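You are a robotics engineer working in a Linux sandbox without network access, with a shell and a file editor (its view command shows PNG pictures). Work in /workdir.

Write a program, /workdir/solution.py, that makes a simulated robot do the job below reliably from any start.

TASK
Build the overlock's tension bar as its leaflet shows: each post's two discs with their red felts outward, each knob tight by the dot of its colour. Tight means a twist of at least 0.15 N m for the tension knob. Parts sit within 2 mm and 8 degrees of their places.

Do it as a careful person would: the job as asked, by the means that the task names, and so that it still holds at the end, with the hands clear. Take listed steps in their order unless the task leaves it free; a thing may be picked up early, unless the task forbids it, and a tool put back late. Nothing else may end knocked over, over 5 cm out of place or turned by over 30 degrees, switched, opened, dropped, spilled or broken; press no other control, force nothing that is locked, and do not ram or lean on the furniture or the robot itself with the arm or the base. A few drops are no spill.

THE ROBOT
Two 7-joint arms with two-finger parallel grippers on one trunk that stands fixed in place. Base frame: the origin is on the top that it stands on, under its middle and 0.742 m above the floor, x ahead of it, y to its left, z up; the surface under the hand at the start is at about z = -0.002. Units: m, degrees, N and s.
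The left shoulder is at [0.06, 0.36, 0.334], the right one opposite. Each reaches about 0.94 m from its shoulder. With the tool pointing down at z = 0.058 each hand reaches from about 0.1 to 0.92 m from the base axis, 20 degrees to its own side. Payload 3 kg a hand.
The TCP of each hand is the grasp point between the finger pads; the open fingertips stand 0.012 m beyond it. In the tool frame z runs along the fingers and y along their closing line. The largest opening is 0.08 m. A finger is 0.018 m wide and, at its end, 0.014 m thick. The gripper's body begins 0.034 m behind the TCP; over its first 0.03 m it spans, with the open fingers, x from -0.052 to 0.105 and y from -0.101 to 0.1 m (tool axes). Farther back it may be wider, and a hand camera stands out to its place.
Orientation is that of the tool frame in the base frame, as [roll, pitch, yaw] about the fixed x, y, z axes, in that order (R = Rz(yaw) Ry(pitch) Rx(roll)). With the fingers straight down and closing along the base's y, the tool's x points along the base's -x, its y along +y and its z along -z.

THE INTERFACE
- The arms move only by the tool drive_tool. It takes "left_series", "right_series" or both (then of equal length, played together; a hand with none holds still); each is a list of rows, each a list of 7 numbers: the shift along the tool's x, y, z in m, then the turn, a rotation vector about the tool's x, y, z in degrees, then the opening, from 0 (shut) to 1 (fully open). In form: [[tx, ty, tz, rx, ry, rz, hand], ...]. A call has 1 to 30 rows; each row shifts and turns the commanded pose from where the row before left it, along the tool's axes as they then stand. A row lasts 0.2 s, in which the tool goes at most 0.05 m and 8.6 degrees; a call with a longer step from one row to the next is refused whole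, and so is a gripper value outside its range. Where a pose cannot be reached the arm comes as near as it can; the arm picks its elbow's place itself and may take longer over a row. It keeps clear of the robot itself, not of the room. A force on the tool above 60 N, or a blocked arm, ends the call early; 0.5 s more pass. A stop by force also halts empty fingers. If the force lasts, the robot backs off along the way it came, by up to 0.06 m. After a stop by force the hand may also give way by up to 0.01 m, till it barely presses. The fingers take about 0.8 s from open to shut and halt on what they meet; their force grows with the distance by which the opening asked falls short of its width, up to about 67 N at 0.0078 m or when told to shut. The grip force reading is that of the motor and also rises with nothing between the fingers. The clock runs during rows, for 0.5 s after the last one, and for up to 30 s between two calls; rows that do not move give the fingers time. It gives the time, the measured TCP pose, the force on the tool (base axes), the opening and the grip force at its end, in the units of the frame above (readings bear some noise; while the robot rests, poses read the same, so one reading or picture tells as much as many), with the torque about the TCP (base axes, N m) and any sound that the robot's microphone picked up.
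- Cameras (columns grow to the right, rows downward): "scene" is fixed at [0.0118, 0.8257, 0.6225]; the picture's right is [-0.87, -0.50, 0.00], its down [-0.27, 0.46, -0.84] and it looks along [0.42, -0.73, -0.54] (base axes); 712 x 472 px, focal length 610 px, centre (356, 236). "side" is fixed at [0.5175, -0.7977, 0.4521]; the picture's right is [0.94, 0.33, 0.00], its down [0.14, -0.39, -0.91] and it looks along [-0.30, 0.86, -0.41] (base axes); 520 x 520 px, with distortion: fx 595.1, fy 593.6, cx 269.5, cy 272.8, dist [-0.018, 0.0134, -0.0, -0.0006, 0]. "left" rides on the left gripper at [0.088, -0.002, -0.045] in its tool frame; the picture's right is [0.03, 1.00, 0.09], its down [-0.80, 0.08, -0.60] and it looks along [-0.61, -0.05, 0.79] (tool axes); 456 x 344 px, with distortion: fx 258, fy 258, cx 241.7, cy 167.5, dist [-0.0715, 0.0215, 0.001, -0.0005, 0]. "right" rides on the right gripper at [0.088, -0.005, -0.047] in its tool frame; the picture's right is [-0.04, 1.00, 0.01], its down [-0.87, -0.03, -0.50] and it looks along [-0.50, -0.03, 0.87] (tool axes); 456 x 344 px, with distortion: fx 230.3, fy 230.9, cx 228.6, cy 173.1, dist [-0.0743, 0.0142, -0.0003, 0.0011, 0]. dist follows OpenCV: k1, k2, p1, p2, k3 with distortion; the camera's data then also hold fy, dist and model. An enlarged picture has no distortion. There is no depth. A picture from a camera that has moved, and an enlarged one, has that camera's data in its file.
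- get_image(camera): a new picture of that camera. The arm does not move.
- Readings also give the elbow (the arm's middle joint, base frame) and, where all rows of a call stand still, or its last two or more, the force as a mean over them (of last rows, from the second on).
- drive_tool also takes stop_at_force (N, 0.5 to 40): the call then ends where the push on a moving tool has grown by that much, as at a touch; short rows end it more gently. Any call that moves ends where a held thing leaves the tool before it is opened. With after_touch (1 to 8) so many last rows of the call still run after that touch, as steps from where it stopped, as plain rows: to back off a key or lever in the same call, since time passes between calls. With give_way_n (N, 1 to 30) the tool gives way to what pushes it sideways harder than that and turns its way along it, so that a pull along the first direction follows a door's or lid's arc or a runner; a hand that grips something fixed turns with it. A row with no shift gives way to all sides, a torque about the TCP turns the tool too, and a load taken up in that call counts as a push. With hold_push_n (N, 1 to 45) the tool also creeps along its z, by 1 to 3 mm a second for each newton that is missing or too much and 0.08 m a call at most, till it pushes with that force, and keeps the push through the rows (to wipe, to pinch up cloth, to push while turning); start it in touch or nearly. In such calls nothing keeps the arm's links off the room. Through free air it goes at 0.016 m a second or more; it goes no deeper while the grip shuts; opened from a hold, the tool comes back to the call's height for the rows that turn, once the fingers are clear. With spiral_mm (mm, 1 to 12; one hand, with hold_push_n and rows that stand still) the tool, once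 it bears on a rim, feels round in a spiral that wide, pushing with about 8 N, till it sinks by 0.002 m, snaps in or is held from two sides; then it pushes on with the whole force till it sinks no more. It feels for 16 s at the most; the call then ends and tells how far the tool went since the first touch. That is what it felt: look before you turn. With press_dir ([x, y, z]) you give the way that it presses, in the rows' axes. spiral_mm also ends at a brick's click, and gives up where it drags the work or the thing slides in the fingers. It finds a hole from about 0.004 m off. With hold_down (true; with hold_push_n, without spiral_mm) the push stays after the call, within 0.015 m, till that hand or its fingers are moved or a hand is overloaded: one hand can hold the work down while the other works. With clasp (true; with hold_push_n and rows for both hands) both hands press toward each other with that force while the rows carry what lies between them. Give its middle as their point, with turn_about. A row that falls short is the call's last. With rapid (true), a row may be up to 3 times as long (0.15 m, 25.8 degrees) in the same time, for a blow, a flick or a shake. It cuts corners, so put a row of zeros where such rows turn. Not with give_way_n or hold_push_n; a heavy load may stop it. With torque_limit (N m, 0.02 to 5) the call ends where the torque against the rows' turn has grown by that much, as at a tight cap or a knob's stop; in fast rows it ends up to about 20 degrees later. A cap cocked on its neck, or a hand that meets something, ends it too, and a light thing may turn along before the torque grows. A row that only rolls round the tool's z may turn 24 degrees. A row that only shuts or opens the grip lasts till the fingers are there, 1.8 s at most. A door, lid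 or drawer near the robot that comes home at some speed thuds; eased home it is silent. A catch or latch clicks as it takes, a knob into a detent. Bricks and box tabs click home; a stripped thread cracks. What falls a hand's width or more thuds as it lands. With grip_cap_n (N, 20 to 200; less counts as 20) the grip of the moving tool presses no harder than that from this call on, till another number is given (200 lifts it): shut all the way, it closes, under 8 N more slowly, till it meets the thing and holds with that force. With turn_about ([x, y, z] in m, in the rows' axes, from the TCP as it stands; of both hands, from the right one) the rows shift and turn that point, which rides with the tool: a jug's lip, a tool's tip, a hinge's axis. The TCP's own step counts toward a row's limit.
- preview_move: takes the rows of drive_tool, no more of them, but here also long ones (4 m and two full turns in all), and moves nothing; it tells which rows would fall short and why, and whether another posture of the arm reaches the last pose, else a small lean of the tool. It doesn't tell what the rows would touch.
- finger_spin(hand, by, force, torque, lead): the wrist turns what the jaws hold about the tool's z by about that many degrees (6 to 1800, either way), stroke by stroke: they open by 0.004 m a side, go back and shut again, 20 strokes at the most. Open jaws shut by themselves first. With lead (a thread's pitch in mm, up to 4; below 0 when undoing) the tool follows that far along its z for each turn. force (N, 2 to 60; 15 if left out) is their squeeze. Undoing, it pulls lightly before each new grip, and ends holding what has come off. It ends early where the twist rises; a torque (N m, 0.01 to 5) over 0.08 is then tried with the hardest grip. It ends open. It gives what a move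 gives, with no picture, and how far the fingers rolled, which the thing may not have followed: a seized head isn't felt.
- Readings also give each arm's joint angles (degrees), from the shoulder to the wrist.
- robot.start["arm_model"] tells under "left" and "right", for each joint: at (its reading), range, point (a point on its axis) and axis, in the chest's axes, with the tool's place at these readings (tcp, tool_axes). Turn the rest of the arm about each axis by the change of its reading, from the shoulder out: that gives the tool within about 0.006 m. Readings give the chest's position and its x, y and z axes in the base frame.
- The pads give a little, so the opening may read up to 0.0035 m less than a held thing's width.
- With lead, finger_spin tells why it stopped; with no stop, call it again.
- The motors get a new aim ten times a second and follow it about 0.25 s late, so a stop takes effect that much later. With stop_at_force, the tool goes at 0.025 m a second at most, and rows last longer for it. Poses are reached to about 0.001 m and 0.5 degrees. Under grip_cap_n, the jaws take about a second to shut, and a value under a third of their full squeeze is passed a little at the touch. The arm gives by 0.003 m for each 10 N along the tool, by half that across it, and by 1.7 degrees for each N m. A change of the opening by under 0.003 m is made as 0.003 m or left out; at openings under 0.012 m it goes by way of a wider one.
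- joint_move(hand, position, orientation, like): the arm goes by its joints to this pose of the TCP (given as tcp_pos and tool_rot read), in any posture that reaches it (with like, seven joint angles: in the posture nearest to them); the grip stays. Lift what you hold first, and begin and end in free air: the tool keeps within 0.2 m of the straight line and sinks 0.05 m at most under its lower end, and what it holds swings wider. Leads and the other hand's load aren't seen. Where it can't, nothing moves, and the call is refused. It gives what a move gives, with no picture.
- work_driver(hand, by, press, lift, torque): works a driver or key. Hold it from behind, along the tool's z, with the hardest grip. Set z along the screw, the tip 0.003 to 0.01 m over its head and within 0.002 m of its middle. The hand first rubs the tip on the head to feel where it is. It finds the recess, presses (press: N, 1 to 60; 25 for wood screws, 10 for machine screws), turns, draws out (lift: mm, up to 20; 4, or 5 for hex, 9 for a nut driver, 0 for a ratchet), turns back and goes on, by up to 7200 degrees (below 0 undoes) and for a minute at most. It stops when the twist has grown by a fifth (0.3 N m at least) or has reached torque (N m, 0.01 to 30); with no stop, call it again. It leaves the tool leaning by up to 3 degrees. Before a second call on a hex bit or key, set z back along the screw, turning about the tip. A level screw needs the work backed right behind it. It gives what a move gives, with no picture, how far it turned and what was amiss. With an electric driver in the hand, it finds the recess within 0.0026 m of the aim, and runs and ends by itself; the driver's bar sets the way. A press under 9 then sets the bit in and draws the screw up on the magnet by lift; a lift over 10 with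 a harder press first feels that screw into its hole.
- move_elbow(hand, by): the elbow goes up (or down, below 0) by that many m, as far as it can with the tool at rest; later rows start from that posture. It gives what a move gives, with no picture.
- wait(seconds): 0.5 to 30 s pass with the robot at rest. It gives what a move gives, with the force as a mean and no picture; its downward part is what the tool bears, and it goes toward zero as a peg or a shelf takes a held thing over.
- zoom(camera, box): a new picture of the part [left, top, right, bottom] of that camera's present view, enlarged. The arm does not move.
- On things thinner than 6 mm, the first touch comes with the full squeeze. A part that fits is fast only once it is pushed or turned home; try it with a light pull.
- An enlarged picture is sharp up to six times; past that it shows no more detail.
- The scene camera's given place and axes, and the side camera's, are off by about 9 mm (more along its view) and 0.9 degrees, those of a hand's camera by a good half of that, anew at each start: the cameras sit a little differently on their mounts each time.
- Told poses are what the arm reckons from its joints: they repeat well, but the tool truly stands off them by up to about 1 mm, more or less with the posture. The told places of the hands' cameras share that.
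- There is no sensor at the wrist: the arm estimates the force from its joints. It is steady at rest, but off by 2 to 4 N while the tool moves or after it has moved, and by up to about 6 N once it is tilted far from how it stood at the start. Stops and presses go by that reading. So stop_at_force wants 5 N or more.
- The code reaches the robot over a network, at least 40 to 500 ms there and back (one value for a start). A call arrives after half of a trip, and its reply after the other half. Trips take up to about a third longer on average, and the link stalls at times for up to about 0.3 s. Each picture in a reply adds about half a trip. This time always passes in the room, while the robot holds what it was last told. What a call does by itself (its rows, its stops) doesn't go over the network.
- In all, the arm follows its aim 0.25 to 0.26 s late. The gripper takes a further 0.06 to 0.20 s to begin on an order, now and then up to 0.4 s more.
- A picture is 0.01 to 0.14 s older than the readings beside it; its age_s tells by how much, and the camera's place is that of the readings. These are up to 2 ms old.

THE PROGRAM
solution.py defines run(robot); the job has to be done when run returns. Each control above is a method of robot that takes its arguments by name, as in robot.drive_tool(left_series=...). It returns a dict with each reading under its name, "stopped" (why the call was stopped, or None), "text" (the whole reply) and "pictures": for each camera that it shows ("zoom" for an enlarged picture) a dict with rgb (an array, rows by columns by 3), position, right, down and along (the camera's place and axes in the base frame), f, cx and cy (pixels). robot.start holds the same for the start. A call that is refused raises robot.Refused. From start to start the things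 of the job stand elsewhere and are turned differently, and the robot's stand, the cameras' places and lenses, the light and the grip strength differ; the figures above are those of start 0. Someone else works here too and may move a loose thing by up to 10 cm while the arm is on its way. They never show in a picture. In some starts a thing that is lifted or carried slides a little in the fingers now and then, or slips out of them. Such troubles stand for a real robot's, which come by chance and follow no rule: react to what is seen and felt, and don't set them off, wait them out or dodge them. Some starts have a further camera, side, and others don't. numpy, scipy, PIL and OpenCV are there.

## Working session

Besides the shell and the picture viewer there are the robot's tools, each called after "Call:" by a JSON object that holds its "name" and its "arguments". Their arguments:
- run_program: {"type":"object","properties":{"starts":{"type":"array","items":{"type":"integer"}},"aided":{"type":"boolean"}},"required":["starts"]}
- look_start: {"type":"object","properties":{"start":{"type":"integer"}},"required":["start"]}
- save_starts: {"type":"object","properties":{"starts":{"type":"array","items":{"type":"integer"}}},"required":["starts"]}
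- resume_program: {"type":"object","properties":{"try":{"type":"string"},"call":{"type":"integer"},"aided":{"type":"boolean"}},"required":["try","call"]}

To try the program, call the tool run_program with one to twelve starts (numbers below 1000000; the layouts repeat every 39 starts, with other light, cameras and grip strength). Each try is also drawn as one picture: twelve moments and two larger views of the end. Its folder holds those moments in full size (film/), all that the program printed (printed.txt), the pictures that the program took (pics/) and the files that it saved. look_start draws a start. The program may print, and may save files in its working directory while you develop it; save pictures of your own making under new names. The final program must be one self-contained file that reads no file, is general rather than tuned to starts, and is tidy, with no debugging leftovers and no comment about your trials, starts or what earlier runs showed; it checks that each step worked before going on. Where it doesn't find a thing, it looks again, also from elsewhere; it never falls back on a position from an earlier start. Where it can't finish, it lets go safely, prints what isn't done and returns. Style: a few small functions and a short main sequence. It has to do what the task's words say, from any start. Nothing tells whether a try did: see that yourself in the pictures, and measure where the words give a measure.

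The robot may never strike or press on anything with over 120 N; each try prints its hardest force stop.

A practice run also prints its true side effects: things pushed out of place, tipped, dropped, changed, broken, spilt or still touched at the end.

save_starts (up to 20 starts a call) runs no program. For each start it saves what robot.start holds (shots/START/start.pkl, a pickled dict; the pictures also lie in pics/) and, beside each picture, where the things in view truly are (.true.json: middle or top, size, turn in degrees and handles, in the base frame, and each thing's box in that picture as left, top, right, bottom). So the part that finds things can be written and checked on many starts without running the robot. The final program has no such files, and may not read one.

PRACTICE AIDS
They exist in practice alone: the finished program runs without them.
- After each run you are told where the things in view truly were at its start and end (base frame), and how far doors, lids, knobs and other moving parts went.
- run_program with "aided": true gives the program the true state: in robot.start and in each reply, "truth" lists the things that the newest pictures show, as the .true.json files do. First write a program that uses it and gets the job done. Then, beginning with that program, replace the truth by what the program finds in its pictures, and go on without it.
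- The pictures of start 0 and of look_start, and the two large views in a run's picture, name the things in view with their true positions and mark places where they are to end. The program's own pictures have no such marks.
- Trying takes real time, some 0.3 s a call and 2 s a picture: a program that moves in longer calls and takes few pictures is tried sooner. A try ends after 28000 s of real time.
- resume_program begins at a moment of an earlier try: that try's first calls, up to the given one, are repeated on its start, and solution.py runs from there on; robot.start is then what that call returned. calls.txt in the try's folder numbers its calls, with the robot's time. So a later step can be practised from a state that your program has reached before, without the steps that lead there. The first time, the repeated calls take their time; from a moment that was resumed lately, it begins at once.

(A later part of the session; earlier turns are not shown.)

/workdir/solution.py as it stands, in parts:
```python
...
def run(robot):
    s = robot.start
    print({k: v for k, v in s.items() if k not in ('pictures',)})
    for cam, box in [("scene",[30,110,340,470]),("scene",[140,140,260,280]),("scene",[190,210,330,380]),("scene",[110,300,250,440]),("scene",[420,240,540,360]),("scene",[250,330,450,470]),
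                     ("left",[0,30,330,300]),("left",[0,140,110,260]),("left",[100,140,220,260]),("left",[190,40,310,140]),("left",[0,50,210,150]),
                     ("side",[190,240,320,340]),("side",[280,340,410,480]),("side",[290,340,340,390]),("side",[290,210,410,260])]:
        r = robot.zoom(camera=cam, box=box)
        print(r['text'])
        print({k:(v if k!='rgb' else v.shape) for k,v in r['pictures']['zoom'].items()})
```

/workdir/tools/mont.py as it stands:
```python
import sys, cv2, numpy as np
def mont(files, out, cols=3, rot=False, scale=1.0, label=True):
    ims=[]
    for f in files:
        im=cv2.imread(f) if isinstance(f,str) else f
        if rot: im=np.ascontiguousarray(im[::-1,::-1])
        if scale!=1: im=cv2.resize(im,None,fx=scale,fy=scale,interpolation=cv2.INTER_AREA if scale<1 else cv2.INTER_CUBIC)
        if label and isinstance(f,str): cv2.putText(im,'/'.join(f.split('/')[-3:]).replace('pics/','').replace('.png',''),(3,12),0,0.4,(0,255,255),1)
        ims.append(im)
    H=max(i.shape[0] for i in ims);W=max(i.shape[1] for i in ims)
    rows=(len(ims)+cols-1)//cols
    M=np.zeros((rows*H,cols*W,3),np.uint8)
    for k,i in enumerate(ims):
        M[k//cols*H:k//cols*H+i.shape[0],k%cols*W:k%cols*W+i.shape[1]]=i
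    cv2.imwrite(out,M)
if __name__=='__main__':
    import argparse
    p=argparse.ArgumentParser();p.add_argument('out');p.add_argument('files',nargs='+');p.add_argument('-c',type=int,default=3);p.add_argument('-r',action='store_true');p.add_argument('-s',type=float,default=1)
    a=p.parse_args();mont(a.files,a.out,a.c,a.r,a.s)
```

View /workdir/tmp/a.png

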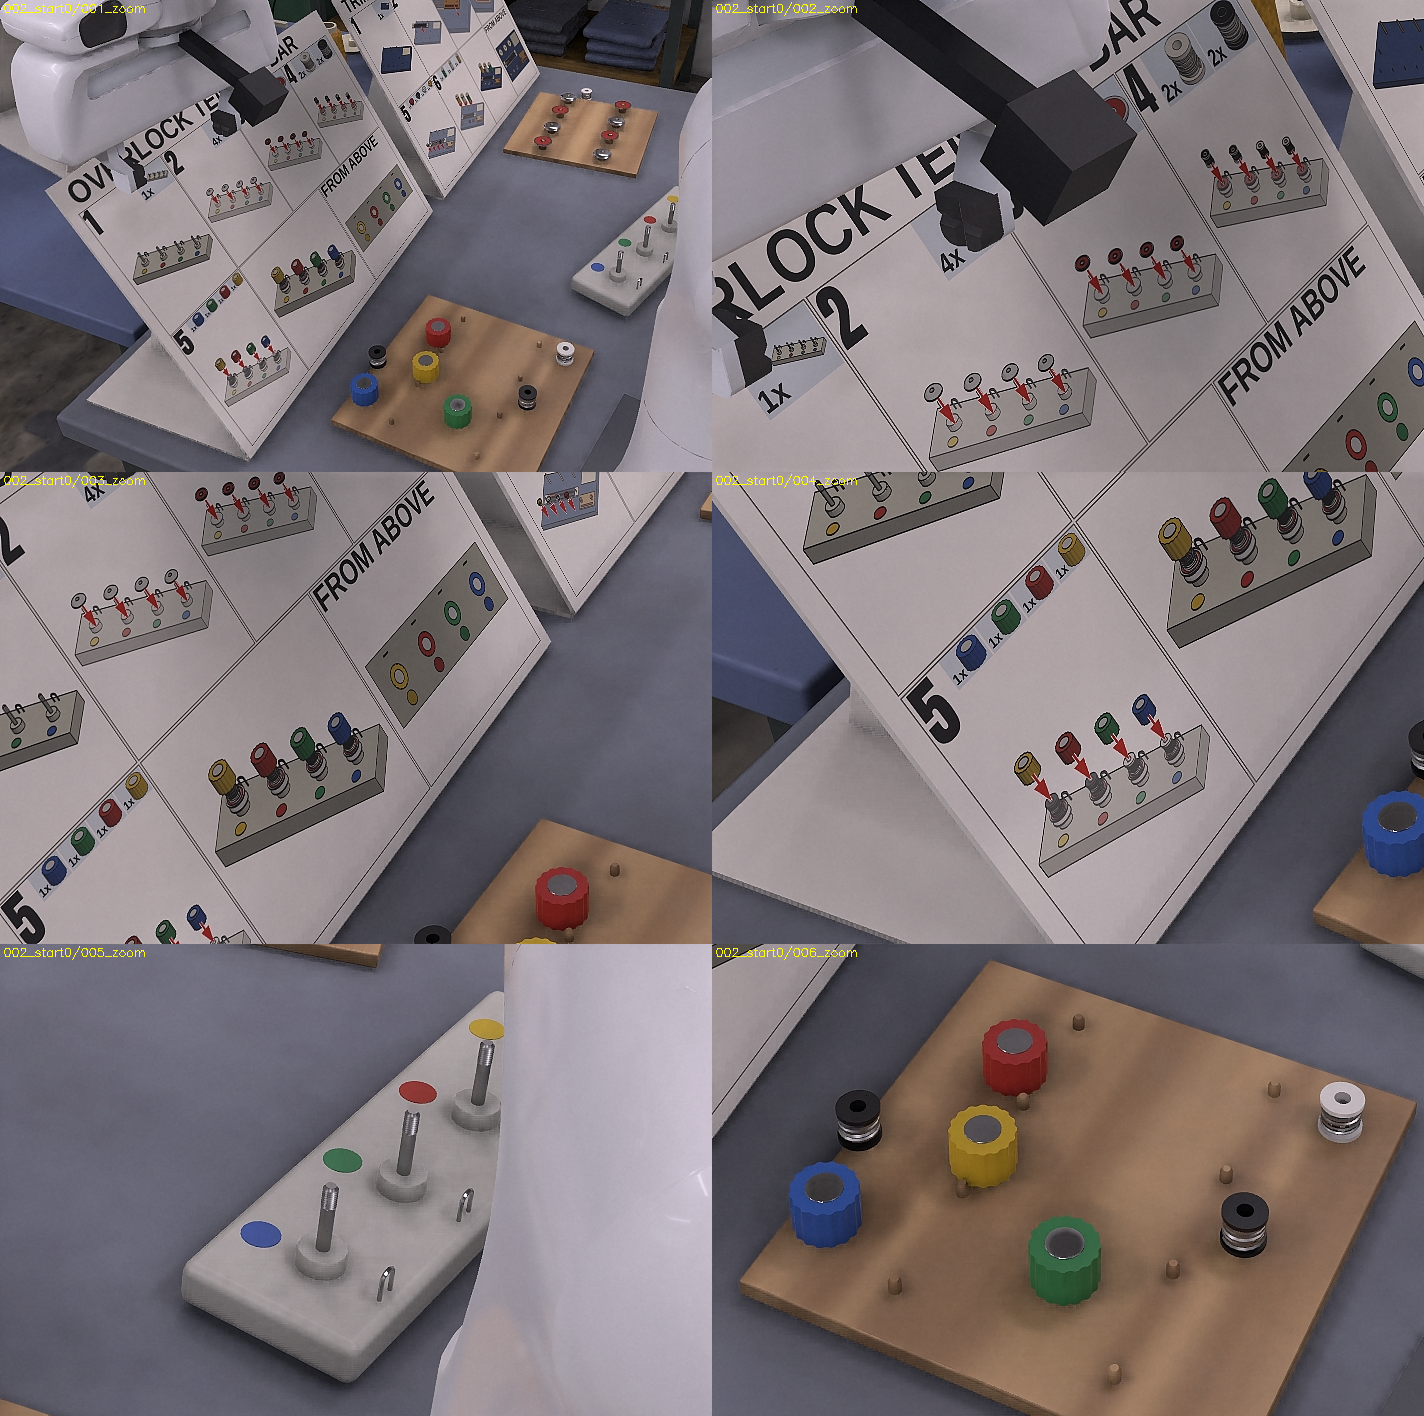

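View /workdir/tmp/b.png

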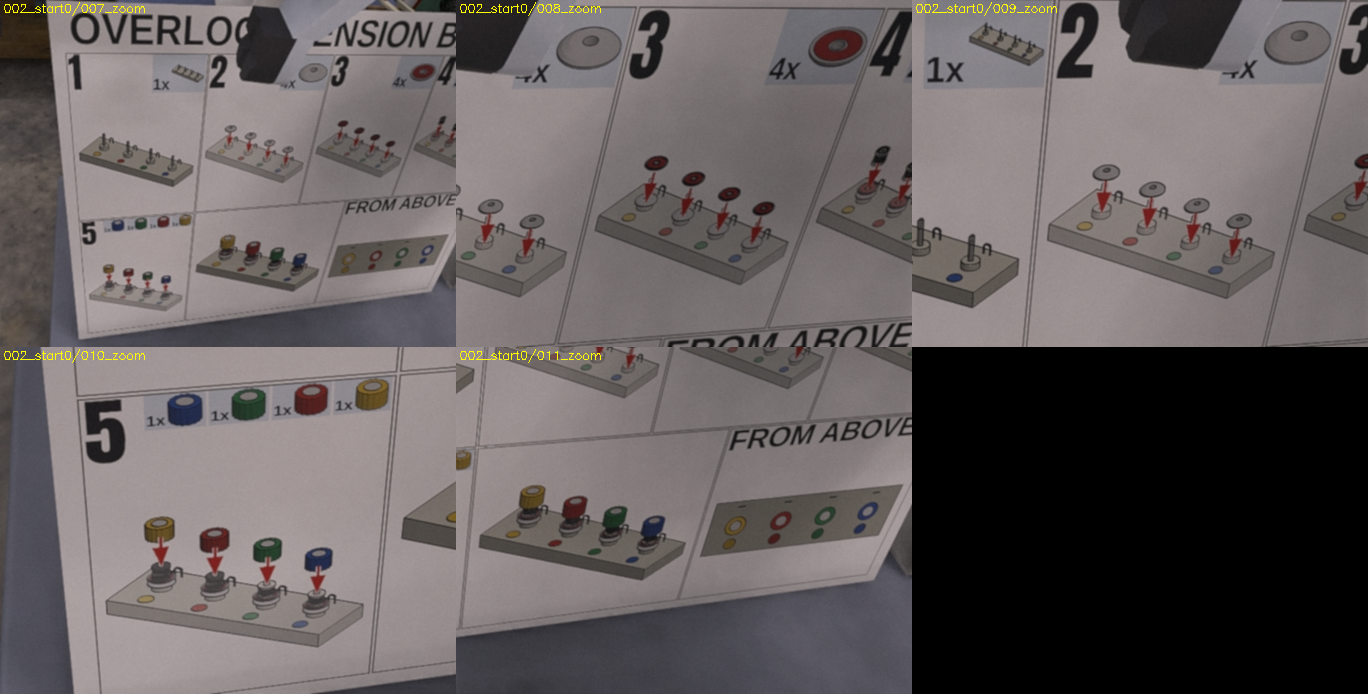

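View /workdir/tmp/c.png

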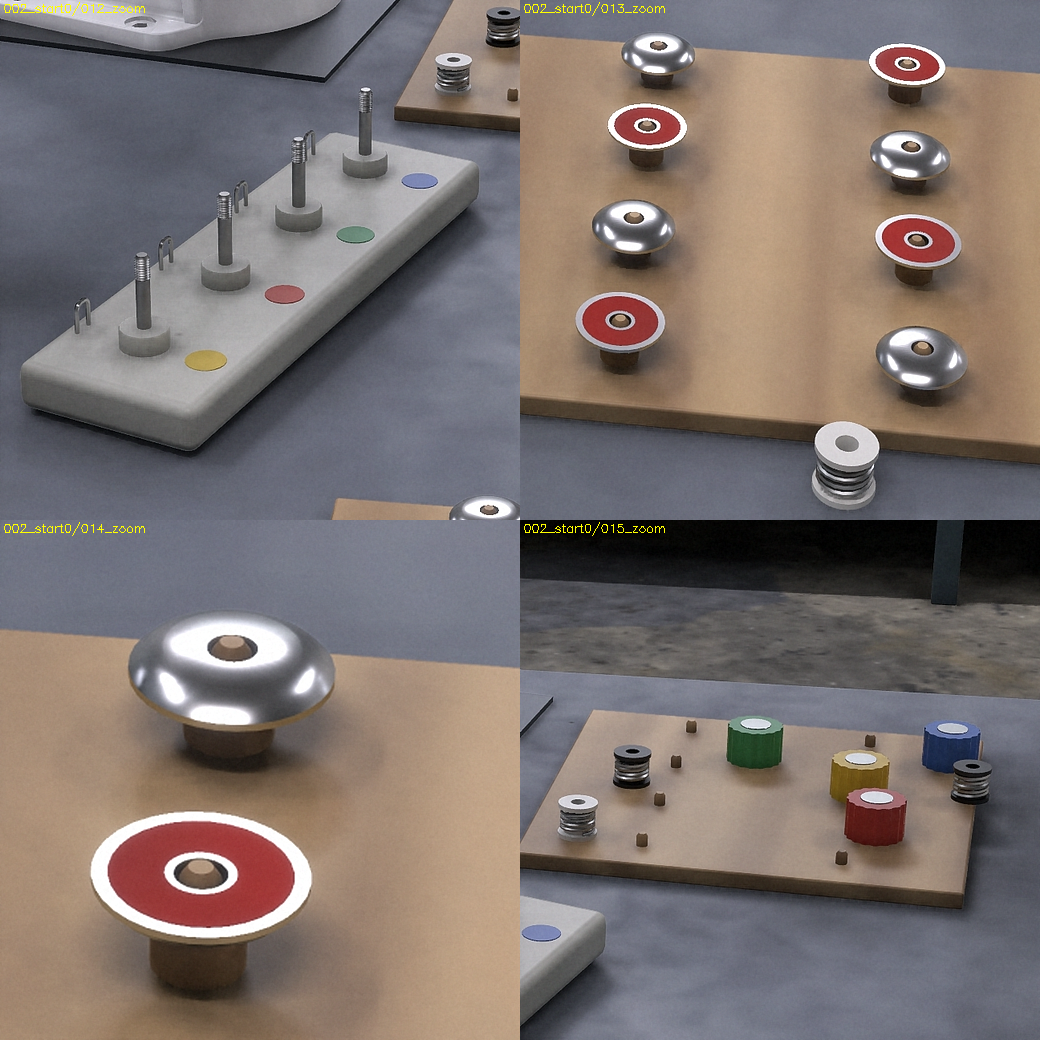

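```bash
cd /workdir; cat > tools/dump.py <<'EOF'
import pickle, json, cv2, glob
import sys; sys.path.insert(0,'tools')
from mont import mont
ims=[]
for s in range(20):
    d=pickle.load(open(f'shots/{s}/start.pkl','rb'))
    th={}
    for f in glob.glob(f'shots/{s}/pics/*.true.json'):
        for t in json.load(open(f))['things']:
            th[(t['name'],tuple(t.get('centre',t.get('top',[]))))]=t
    print(s, list(d['pictures']), d['left_tcp_pos'], d['right_tcp_pos'], d['left_tool_rot'][2], d['right_tool_rot'][2], 'scene',d['pictures']['scene']['position'], [ (k,v['rgb'].shape[:2],v['f']) for k,v in d['pictures'].items()])
    for n in sorted(set(k[0] for k in th)):
        print('    ',n,' '.join('(%d,%d,%d|%d%s)'%(*[round(x*1000) for x in k[1]],t['tilt'],(' yaw %d'%t['yaw']+str(t['size'])) if 'bar' in n else '') for k,t in th.items() if k[0]==n))
    im=d['pictures']['scene']['rgb'][:,:,::-1].copy(); cv2.putText(im,str(s),(5,30),0,1,(0,255,255),2); ims.append(im)
mont(ims[:10],'tmp/a.png',3,scale=0.7);mont(ims[10:],'tmp/b.png',3,scale=0.7)
EOF
python3 tools/dump.py
```

```text
0 ['scene', 'right', 'left', 'side'] [0.4615, 0.4878, 0.3111] [0.6052, -0.0041, 0.2991] -180.0 -180.0 scene [0.0118 0.8257 0.6225] [('scene', (472, 712), 610.2), ('right', (344, 456), 230.3), ('left', (344, 456), 258.0), ('side', (520, 520), 595.1)]
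     looper spring (227,255,14|0) (455,-312,6|0)
     needle spring (391,360,14|0) (234,327,14|0)
     tension bar (214,26,28|0 yaw 81[0.256, 0.078, 0.06])
     tension disc (351,-134,17|0) (439,-117,17|180) (449,-168,17|0) (361,-185,17|180) (371,-237,17|0) (460,-219,17|180) (469,-270,17|0) (381,-287,17|180)
     tension knob (340,347,15|0) (356,299,15|0) (282,378,15|0)
1 ['scene', 'right', 'left', 'side'] [0.462, 0.4714, 0.329] [0.5667, -0.0213, 0.2783] -179.9 180.0 scene [0.0505 0.7635 0.6986] [('scene', (472, 712), 520.9), ('right', (344, 456), 271.6), ('left', (344, 456), 288.3), ('side', (520, 520), 561.0)]
     looper spring (238,312,11|0) (373,-315,3|0)
     needle spring (373,476,11|0) (263,340,11|0)
     tension bar (357,27,25|0 yaw 19[0.256, 0.078, 0.06])
     tension disc (366,-109,14|0) (454,-86,14|180) (468,-137,14|0) (380,-159,14|180) (393,-210,14|0) (481,-187,14|180) (493,-237,14|0) (406,-259,14|180)
     tension knob (317,403,13|0) (428,-82,13|0) (413,309,13|0)
2 ['scene', 'right', 'left', 'side'] [0.3641, 0.4671, 0.2996] [0.5691, 0.0604, 0.2495] -180.0 179.8 scene [ 0.1236 -0.7112  0.6308] [('scene', (472, 712), 571.5), ('right', (344, 456), 250.3), ('left', (344, 456), 274.8), ('side', (520, 520), 476.2)]
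     looper spring (238,262,10|0) (198,292,10|0)
     needle spring (300,398,10|0) (249,416,10|0)
     tension bar (264,65,24|0 yaw -10[0.256, 0.078, 0.06])
     tension disc (347,-141,13|0) (432,-114,13|180) (449,-163,13|0) (363,-191,13|180) (379,-240,13|0) (465,-212,13|180) (481,-262,13|0) (396,-290,13|180)
     tension knob (251,369,11|0) (294,453,11|0) (468,-286,11|0)
3 ['scene', 'right', 'left', 'side'] [0.498, 0.4508, 0.2481] [0.5388, -0.0348, 0.2737] 180.0 180.0 scene [0.1046 0.7861 0.6684] [('scene', (472, 712), 574.5), ('right', (344, 456), 249.7), ('left', (344, 456), 292.2), ('side', (520, 520), 513.3)]
     looper spring (372,178,13|0) (300,-418,5|0)
     needle spring (226,269,13|0) (347,314,13|0)
     tension bar (250,90,28|0 yaw 6[0.256, 0.078, 0.06])
     tension disc (352,-217,16|0) (442,-222,16|180) (439,-274,16|0) (349,-269,16|180) (346,-321,16|0) (436,-326,16|180) (433,-377,16|0) (343,-373,16|180)
     tension knob (409,230,15|0) (348,223,15|0) (292,281,15|0)
4 ['scene', 'right', 'left', 'side'] [0.4555, 0.4605, 0.2646] [0.5884, 0.0071, 0.2637] -180.0 -180.0 scene [0.0333 0.7775 0.6091] [('scene', (472, 712), 560.5), ('right', (344, 456), 296.0), ('left', (344, 456), 270.5), ('side', (520, 520), 487.4)]
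     looper spring (261,339,10|0) (437,-321,2|0)
     needle spring (240,230,10|0) (291,297,10|0)
     tension bar (274,33,25|0 yaw -73[0.256, 0.078, 0.06])
     tension disc (376,-135,13|0) (463,-116,13|180) (475,-166,13|0) (387,-185,13|180) (399,-236,13|0) (486,-217,13|180) (498,-267,13|0) (410,-287,13|180)
     tension knob (310,403,12|0) (402,247,12|0) (329,241,12|0)
5 ['scene', 'right', 'left', 'side'] [0.545, 0.0517, 0.237] [0.4433, -0.3289, 0.2805] 180.0 -179.9 scene [ 0.8667 -0.0095  0.8864] [('scene', (472, 712), 550.5), ('right', (344, 456), 258.4), ('left', (344, 456), 274.0), ('side', (520, 520), 667.3)]
     looper spring (343,-300,6|0) (433,-146,6|0)
     needle spring (518,-69,-2|0) (474,-283,6|0)
     tension bar (332,37,21|0 yaw -103[0.256, 0.078, 0.06])
     tension disc (252,414,9|0) (334,453,9|180) (356,406,9|0) (275,367,9|180) (297,320,9|0) (378,358,9|180) (401,312,9|0) (319,273,9|180)
     tension knob (515,-201,8|0) (404,-197,8|0) (444,-228,8|0)
6 ['scene', 'right', 'left', 'side'] [0.5243, -0.0111, 0.3276] [0.3637, -0.5648, 0.3164] 180.0 -180.0 scene [0.1534 0.7133 0.7388] [('scene', (472, 712), 594.8), ('right', (344, 456), 253.8), ('left', (344, 456), 291.6), ('side', (520, 520), 691.7)]
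     looper spring (280,-276,11|0) (273,-316,11|0)
     needle spring (229,-217,11|0) (271,-395,3|0)
     tension bar (259,-81,25|0 yaw -178[0.256, 0.078, 0.06])
     tension disc (380,340,14|0) (468,323,14|180) (459,273,14|0) (370,289,14|180) (361,238,14|0) (450,222,14|180) (441,171,14|0) (352,187,14|180)
     tension knob (340,-379,12|0) (369,-299,12|0) (319,-204,12|0)
7 ['scene', 'right', 'left', 'side'] [0.6156, 0.0722, 0.279] [0.4248, -0.4094, 0.3472] -179.9 -180.0 scene [ 0.1643 -0.7364  0.6725] [('scene', (472, 712), 641.7), ('right', (344, 456), 283.3), ('left', (344, 456), 238.8), ('side', (520, 520), 671.4)]
     looper spring (272,-103,2|0) (405,-149,10|0)
     needle spring (302,-179,10|0) (317,-88,2|0)
     tension bar (249,87,24|0 yaw -83[0.256, 0.078, 0.06])
     tension disc (236,466,13|0) (324,444,13|180) (311,394,13|0) (223,416,13|180) (210,366,13|0) (297,343,13|180) (283,293,13|0) (196,316,13|180)
     tension knob (445,-123,11|0) (345,-146,11|0) (452,-286,11|0)
8 ['scene', 'right', 'left', 'side'] [0.5555, -0.0711, 0.2775] [0.3826, -0.4902, 0.3215] 180.0 -180.0 scene [ 1.1379 -0.1447  1.1519] [('scene', (472, 712), 648.4), ('right', (344, 456), 258.2), ('left', (344, 456), 249.5), ('side', (520, 520), 620.8)]
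     looper spring (263,-204,12|0) (258,-143,12|0)
     needle spring (264,-286,12|0) (361,-248,12|0)
     tension bar (211,110,27|0 yaw -82[0.256, 0.078, 0.06])
     tension disc (216,483,15|0) (303,465,15|180) (293,414,15|0) (205,432,15|180) (194,381,15|0) (282,363,15|180) (271,311,15|0) (183,330,15|180)
     tension knob (435,-240,14|0) (441,-97,6|0) (424,-284,14|0)
9 ['scene', 'right', 'left', 'side'] [0.5582, -0.0434, 0.3116] [0.4591, -0.4111, 0.2923] -179.9 -180.0 scene [0.9406 0.6887 1.0162] [('scene', (472, 712), 648.4), ('right', (344, 456), 285.7), ('left', (344, 456), 276.3), ('side', (520, 520), 664.7)]
     looper spring (407,-170,10|0) (333,-259,10|0)
     needle spring (493,-298,10|0) (350,-190,10|0)
     tension bar (266,19,24|0 yaw -26[0.256, 0.078, 0.06])
     tension disc (292,362,13|0) (382,367,13|180) (385,316,13|0) (296,310,13|180) (299,257,13|0) (389,264,13|180) (392,212,13|0) (303,206,13|180)
     tension knob (449,-170,11|0) (452,-304,11|0) (479,-221,11|0)
10 ['scene', 'right', 'left', 'side'] [0.5372, -0.0088, 0.2847] [0.4742, -0.4473, 0.2762] 180.0 -180.0 scene [ 1.0785 -0.2243  1.1626] [('scene', (472, 712), 648.4), ('right', (344, 456), 268.4), ('left', (344, 456), 229.9), ('side', (520, 520), 586.2)]
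     looper spring (303,-218,8|0) (434,-307,0|0)
     needle spring (245,-180,8|0) (258,-217,8|0)
     tension bar (423,20,23|0 yaw -108[0.256, 0.078, 0.06])
     tension disc (429,350,11|0) (518,335,11|180) (509,283,11|0) (420,299,11|180) (411,247,11|0) (500,233,11|180) (492,181,11|0) (402,196,11|180)
     tension knob (418,-206,10|0) (350,-285,10|0) (346,-204,10|0)
11 ['scene', 'right', 'left', 'side'] [0.612, 0.337, 0.3055] [0.4998, -0.1583, 0.3395] -180.0 -180.0 scene [ 0.2189 -0.7394  0.6913] [('scene', (472, 712), 517.1), ('right', (344, 456), 275.7), ('left', (344, 456), 250.9), ('side', (520, 520), 664.7)]
     looper spring (404,310,11|0) (394,-366,3|0)
     needle spring (366,337,11|0) (303,-228,3|0)
     tension bar (325,14,26|0 yaw 95[0.256, 0.078, 0.06])
     tension disc (370,-168,14|0) (459,-158,14|180) (465,-209,14|0) (376,-220,14|180) (383,-272,14|0) (472,-261,14|180) (478,-312,14|0) (389,-323,14|180)
     tension knob (315,326,13|0) (307,365,13|0) (337,278,13|0)
12 ['scene', 'right', 'left', 'side'] [0.5734, -0.0186, 0.2536] [0.4757, -0.4926, 0.2865] -180.0 -180.0 scene [1.0799 0.0793 1.1939] [('scene', (472, 712), 648.4), ('right', (344, 456), 275.2), ('left', (344, 456), 275.6), ('side', (520, 520), 670.0)]
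     looper spring (255,-225,7|0) (262,-178,7|0)
     needle spring (226,-273,7|0) (375,-234,7|0)
     tension bar (318,50,22|0 yaw -16[0.256, 0.078, 0.06])
     tension disc (361,331,10|0) (447,304,10|180) (431,254,10|0) (345,281,10|180) (330,231,10|0) (415,204,10|180) (400,154,10|0) (314,182,10|180)
     tension knob (322,-397,9|0) (333,-202,9|0) (285,-312,9|0)
13 ['scene', 'right', 'left', 'side'] [0.6277, 0.052, 0.2976] [0.4223, -0.3335, 0.2771] -180.0 -180.0 scene [-0.1048  0.0248  0.8753] [('scene', (472, 712), 335.9), ('right', (344, 456), 241.7), ('left', (344, 456), 267.0), ('side', (520, 520), 562.0)]
     looper spring (364,-230,6|0) (490,-283,-2|0)
     needle spring (316,-125,-2|0) (492,-153,6|0)
     tension bar (288,51,21|0 yaw -137[0.256, 0.078, 0.06])
     tension disc (216,411,9|0) (305,423,9|180) (312,372,9|0) (223,360,9|180) (229,308,9|0) (318,320,9|180) (326,268,9|0) (236,256,9|180)
     tension knob (517,-197,8|0) (438,-86,8|0) (487,-48,8|0)
14 ['scene', 'right', 'left', 'side'] [0.5322, -0.0612, 0.3343] [0.367, -0.5201, 0.2559] 180.0 -179.9 scene [0.6336 0.608  0.7074] [('scene', (472, 712), 489.5), ('right', (344, 456), 241.6), ('left', (344, 456), 260.0), ('side', (520, 520), 658.1)]
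     looper spring (321,-187,14|0) (297,-250,14|0)
     needle spring (168,-209,14|0) (197,-232,14|0)
     tension bar (217,-94,28|0 yaw -179[0.256, 0.078, 0.06])
     tension disc (203,346,17|0) (293,343,17|180) (291,291,17|0) (201,294,17|180) (199,242,17|0) (289,239,17|180) (288,187,17|0) (197,190,17|180)
     tension knob (357,-230,15|0) (282,-213,15|0) (309,-349,15|0)
15 ['scene', 'right', 'left', 'side'] [0.5264, 0.4053, 0.2677] [0.6215, -0.029, 0.2437] 179.9 -180.0 scene [-0.0915 -0.0035  0.8815] [('scene', (472, 712), 357.3), ('right', (344, 456), 287.7), ('left', (344, 456), 269.0), ('side', (520, 520), 624.4)]
     looper spring (423,198,8|0) (426,300,8|0)
     needle spring (337,307,8|0) (303,323,8|0)
     tension bar (302,-26,22|0 yaw 83[0.256, 0.078, 0.06])
     tension disc (287,-227,11|0) (376,-214,11|180) (383,-266,11|0) (294,-279,11|180) (302,-330,11|0) (391,-318,11|180) (398,-369,11|0) (309,-382,11|180)
     tension knob (388,215,9|0) (460,-190,1|0) (405,-412,1|0)
16 ['scene', 'right', 'left', 'side'] [0.5363, -0.0942, 0.2669] [0.3119, -0.4146, 0.3393] -179.9 179.9 scene [ 0.5699 -0.6925  0.6639] [('scene', (472, 712), 511.6), ('right', (344, 456), 264.5), ('left', (344, 456), 272.7), ('side', (520, 520), 621.7)]
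     looper spring (270,-275,6|0) (265,-305,6|0)
     needle spring (226,-159,-2|0) (328,-193,6|0)
     tension bar (302,38,20|0 yaw -65[0.256, 0.078, 0.06])
     tension disc (227,373,9|0) (318,376,9|180) (319,325,9|0) (230,321,9|180) (232,269,9|0) (322,273,9|180) (324,220,9|0) (234,217,9|180)
     tension knob (395,-274,7|0) (402,-165,7|0) (431,-367,-1|0)
17 ['scene', 'right', 'left', 'side'] [0.5112, 0.307, 0.3447] [0.6203, -0.1655, 0.2786] 180.0 179.9 scene [0.1364 0.601  0.8129] [('scene', (472, 712), 648.4), ('right', (344, 456), 258.3), ('left', (344, 456), 252.2), ('side', (520, 520), 684.9)]
     looper spring (336,298,8|0) (285,265,8|0)
     needle spring (327,355,8|0) (311,-169,8|0)
     tension bar (202,30,22|0 yaw 74[0.256, 0.078, 0.06])
     tension disc (244,-174,11|0) (333,-183,11|180) (328,-235,11|0) (239,-227,11|180) (234,-278,11|0) (324,-287,11|180) (319,-338,11|0) (229,-330,11|180)
     tension knob (401,204,9|0) (465,336,9|0) (270,-379,1|0)
18 ['scene', 'right', 'left', 'side'] [0.4835, 0.0356, 0.2741] [0.4514, -0.5209, 0.2974] -180.0 180.0 scene [ 0.8275 -0.6616  0.6619] [('scene', (472, 712), 648.4), ('right', (344, 456), 226.6), ('left', (344, 456), 219.1), ('side', (520, 520), 678.1)]
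     looper spring (391,-210,14|0) (262,-156,14|0)
     needle spring (439,-173,6|0) (437,-271,6|0)
     tension bar (289,63,28|0 yaw -175[0.256, 0.078, 0.06])
     tension disc (303,422,17|0) (392,424,17|180) (394,373,17|0) (304,370,17|180) (305,319,17|0) (395,320,17|180) (397,269,17|0) (307,266,17|180)
     tension knob (353,-228,15|0) (372,-170,15|0) (284,-350,7|0)
19 ['scene', 'right', 'left', 'side'] [0.4793, -0.0759, 0.2705] [0.4242, -0.5334, 0.3455] -180.0 -180.0 scene [ 0.1115 -0.8015  0.8246] [('scene', (472, 712), 648.4), ('right', (344, 456), 243.3), ('left', (344, 456), 279.3), ('side', (520, 520), 579.1)]
     looper spring (219,-163,7|0) (161,-149,-1|0)
     needle spring (271,-256,7|0) (184,-283,7|0)
     tension bar (250,23,21|0 yaw 71[0.256, 0.078, 0.06])
     tension disc (240,398,10|0) (330,393,10|180) (326,340,10|0) (237,346,10|180) (233,294,10|0) (324,288,10|180) (321,236,10|0) (231,242,10|180)
     tension knob (323,-281,8|0) (339,-244,8|0) (296,-377,5|22)
```

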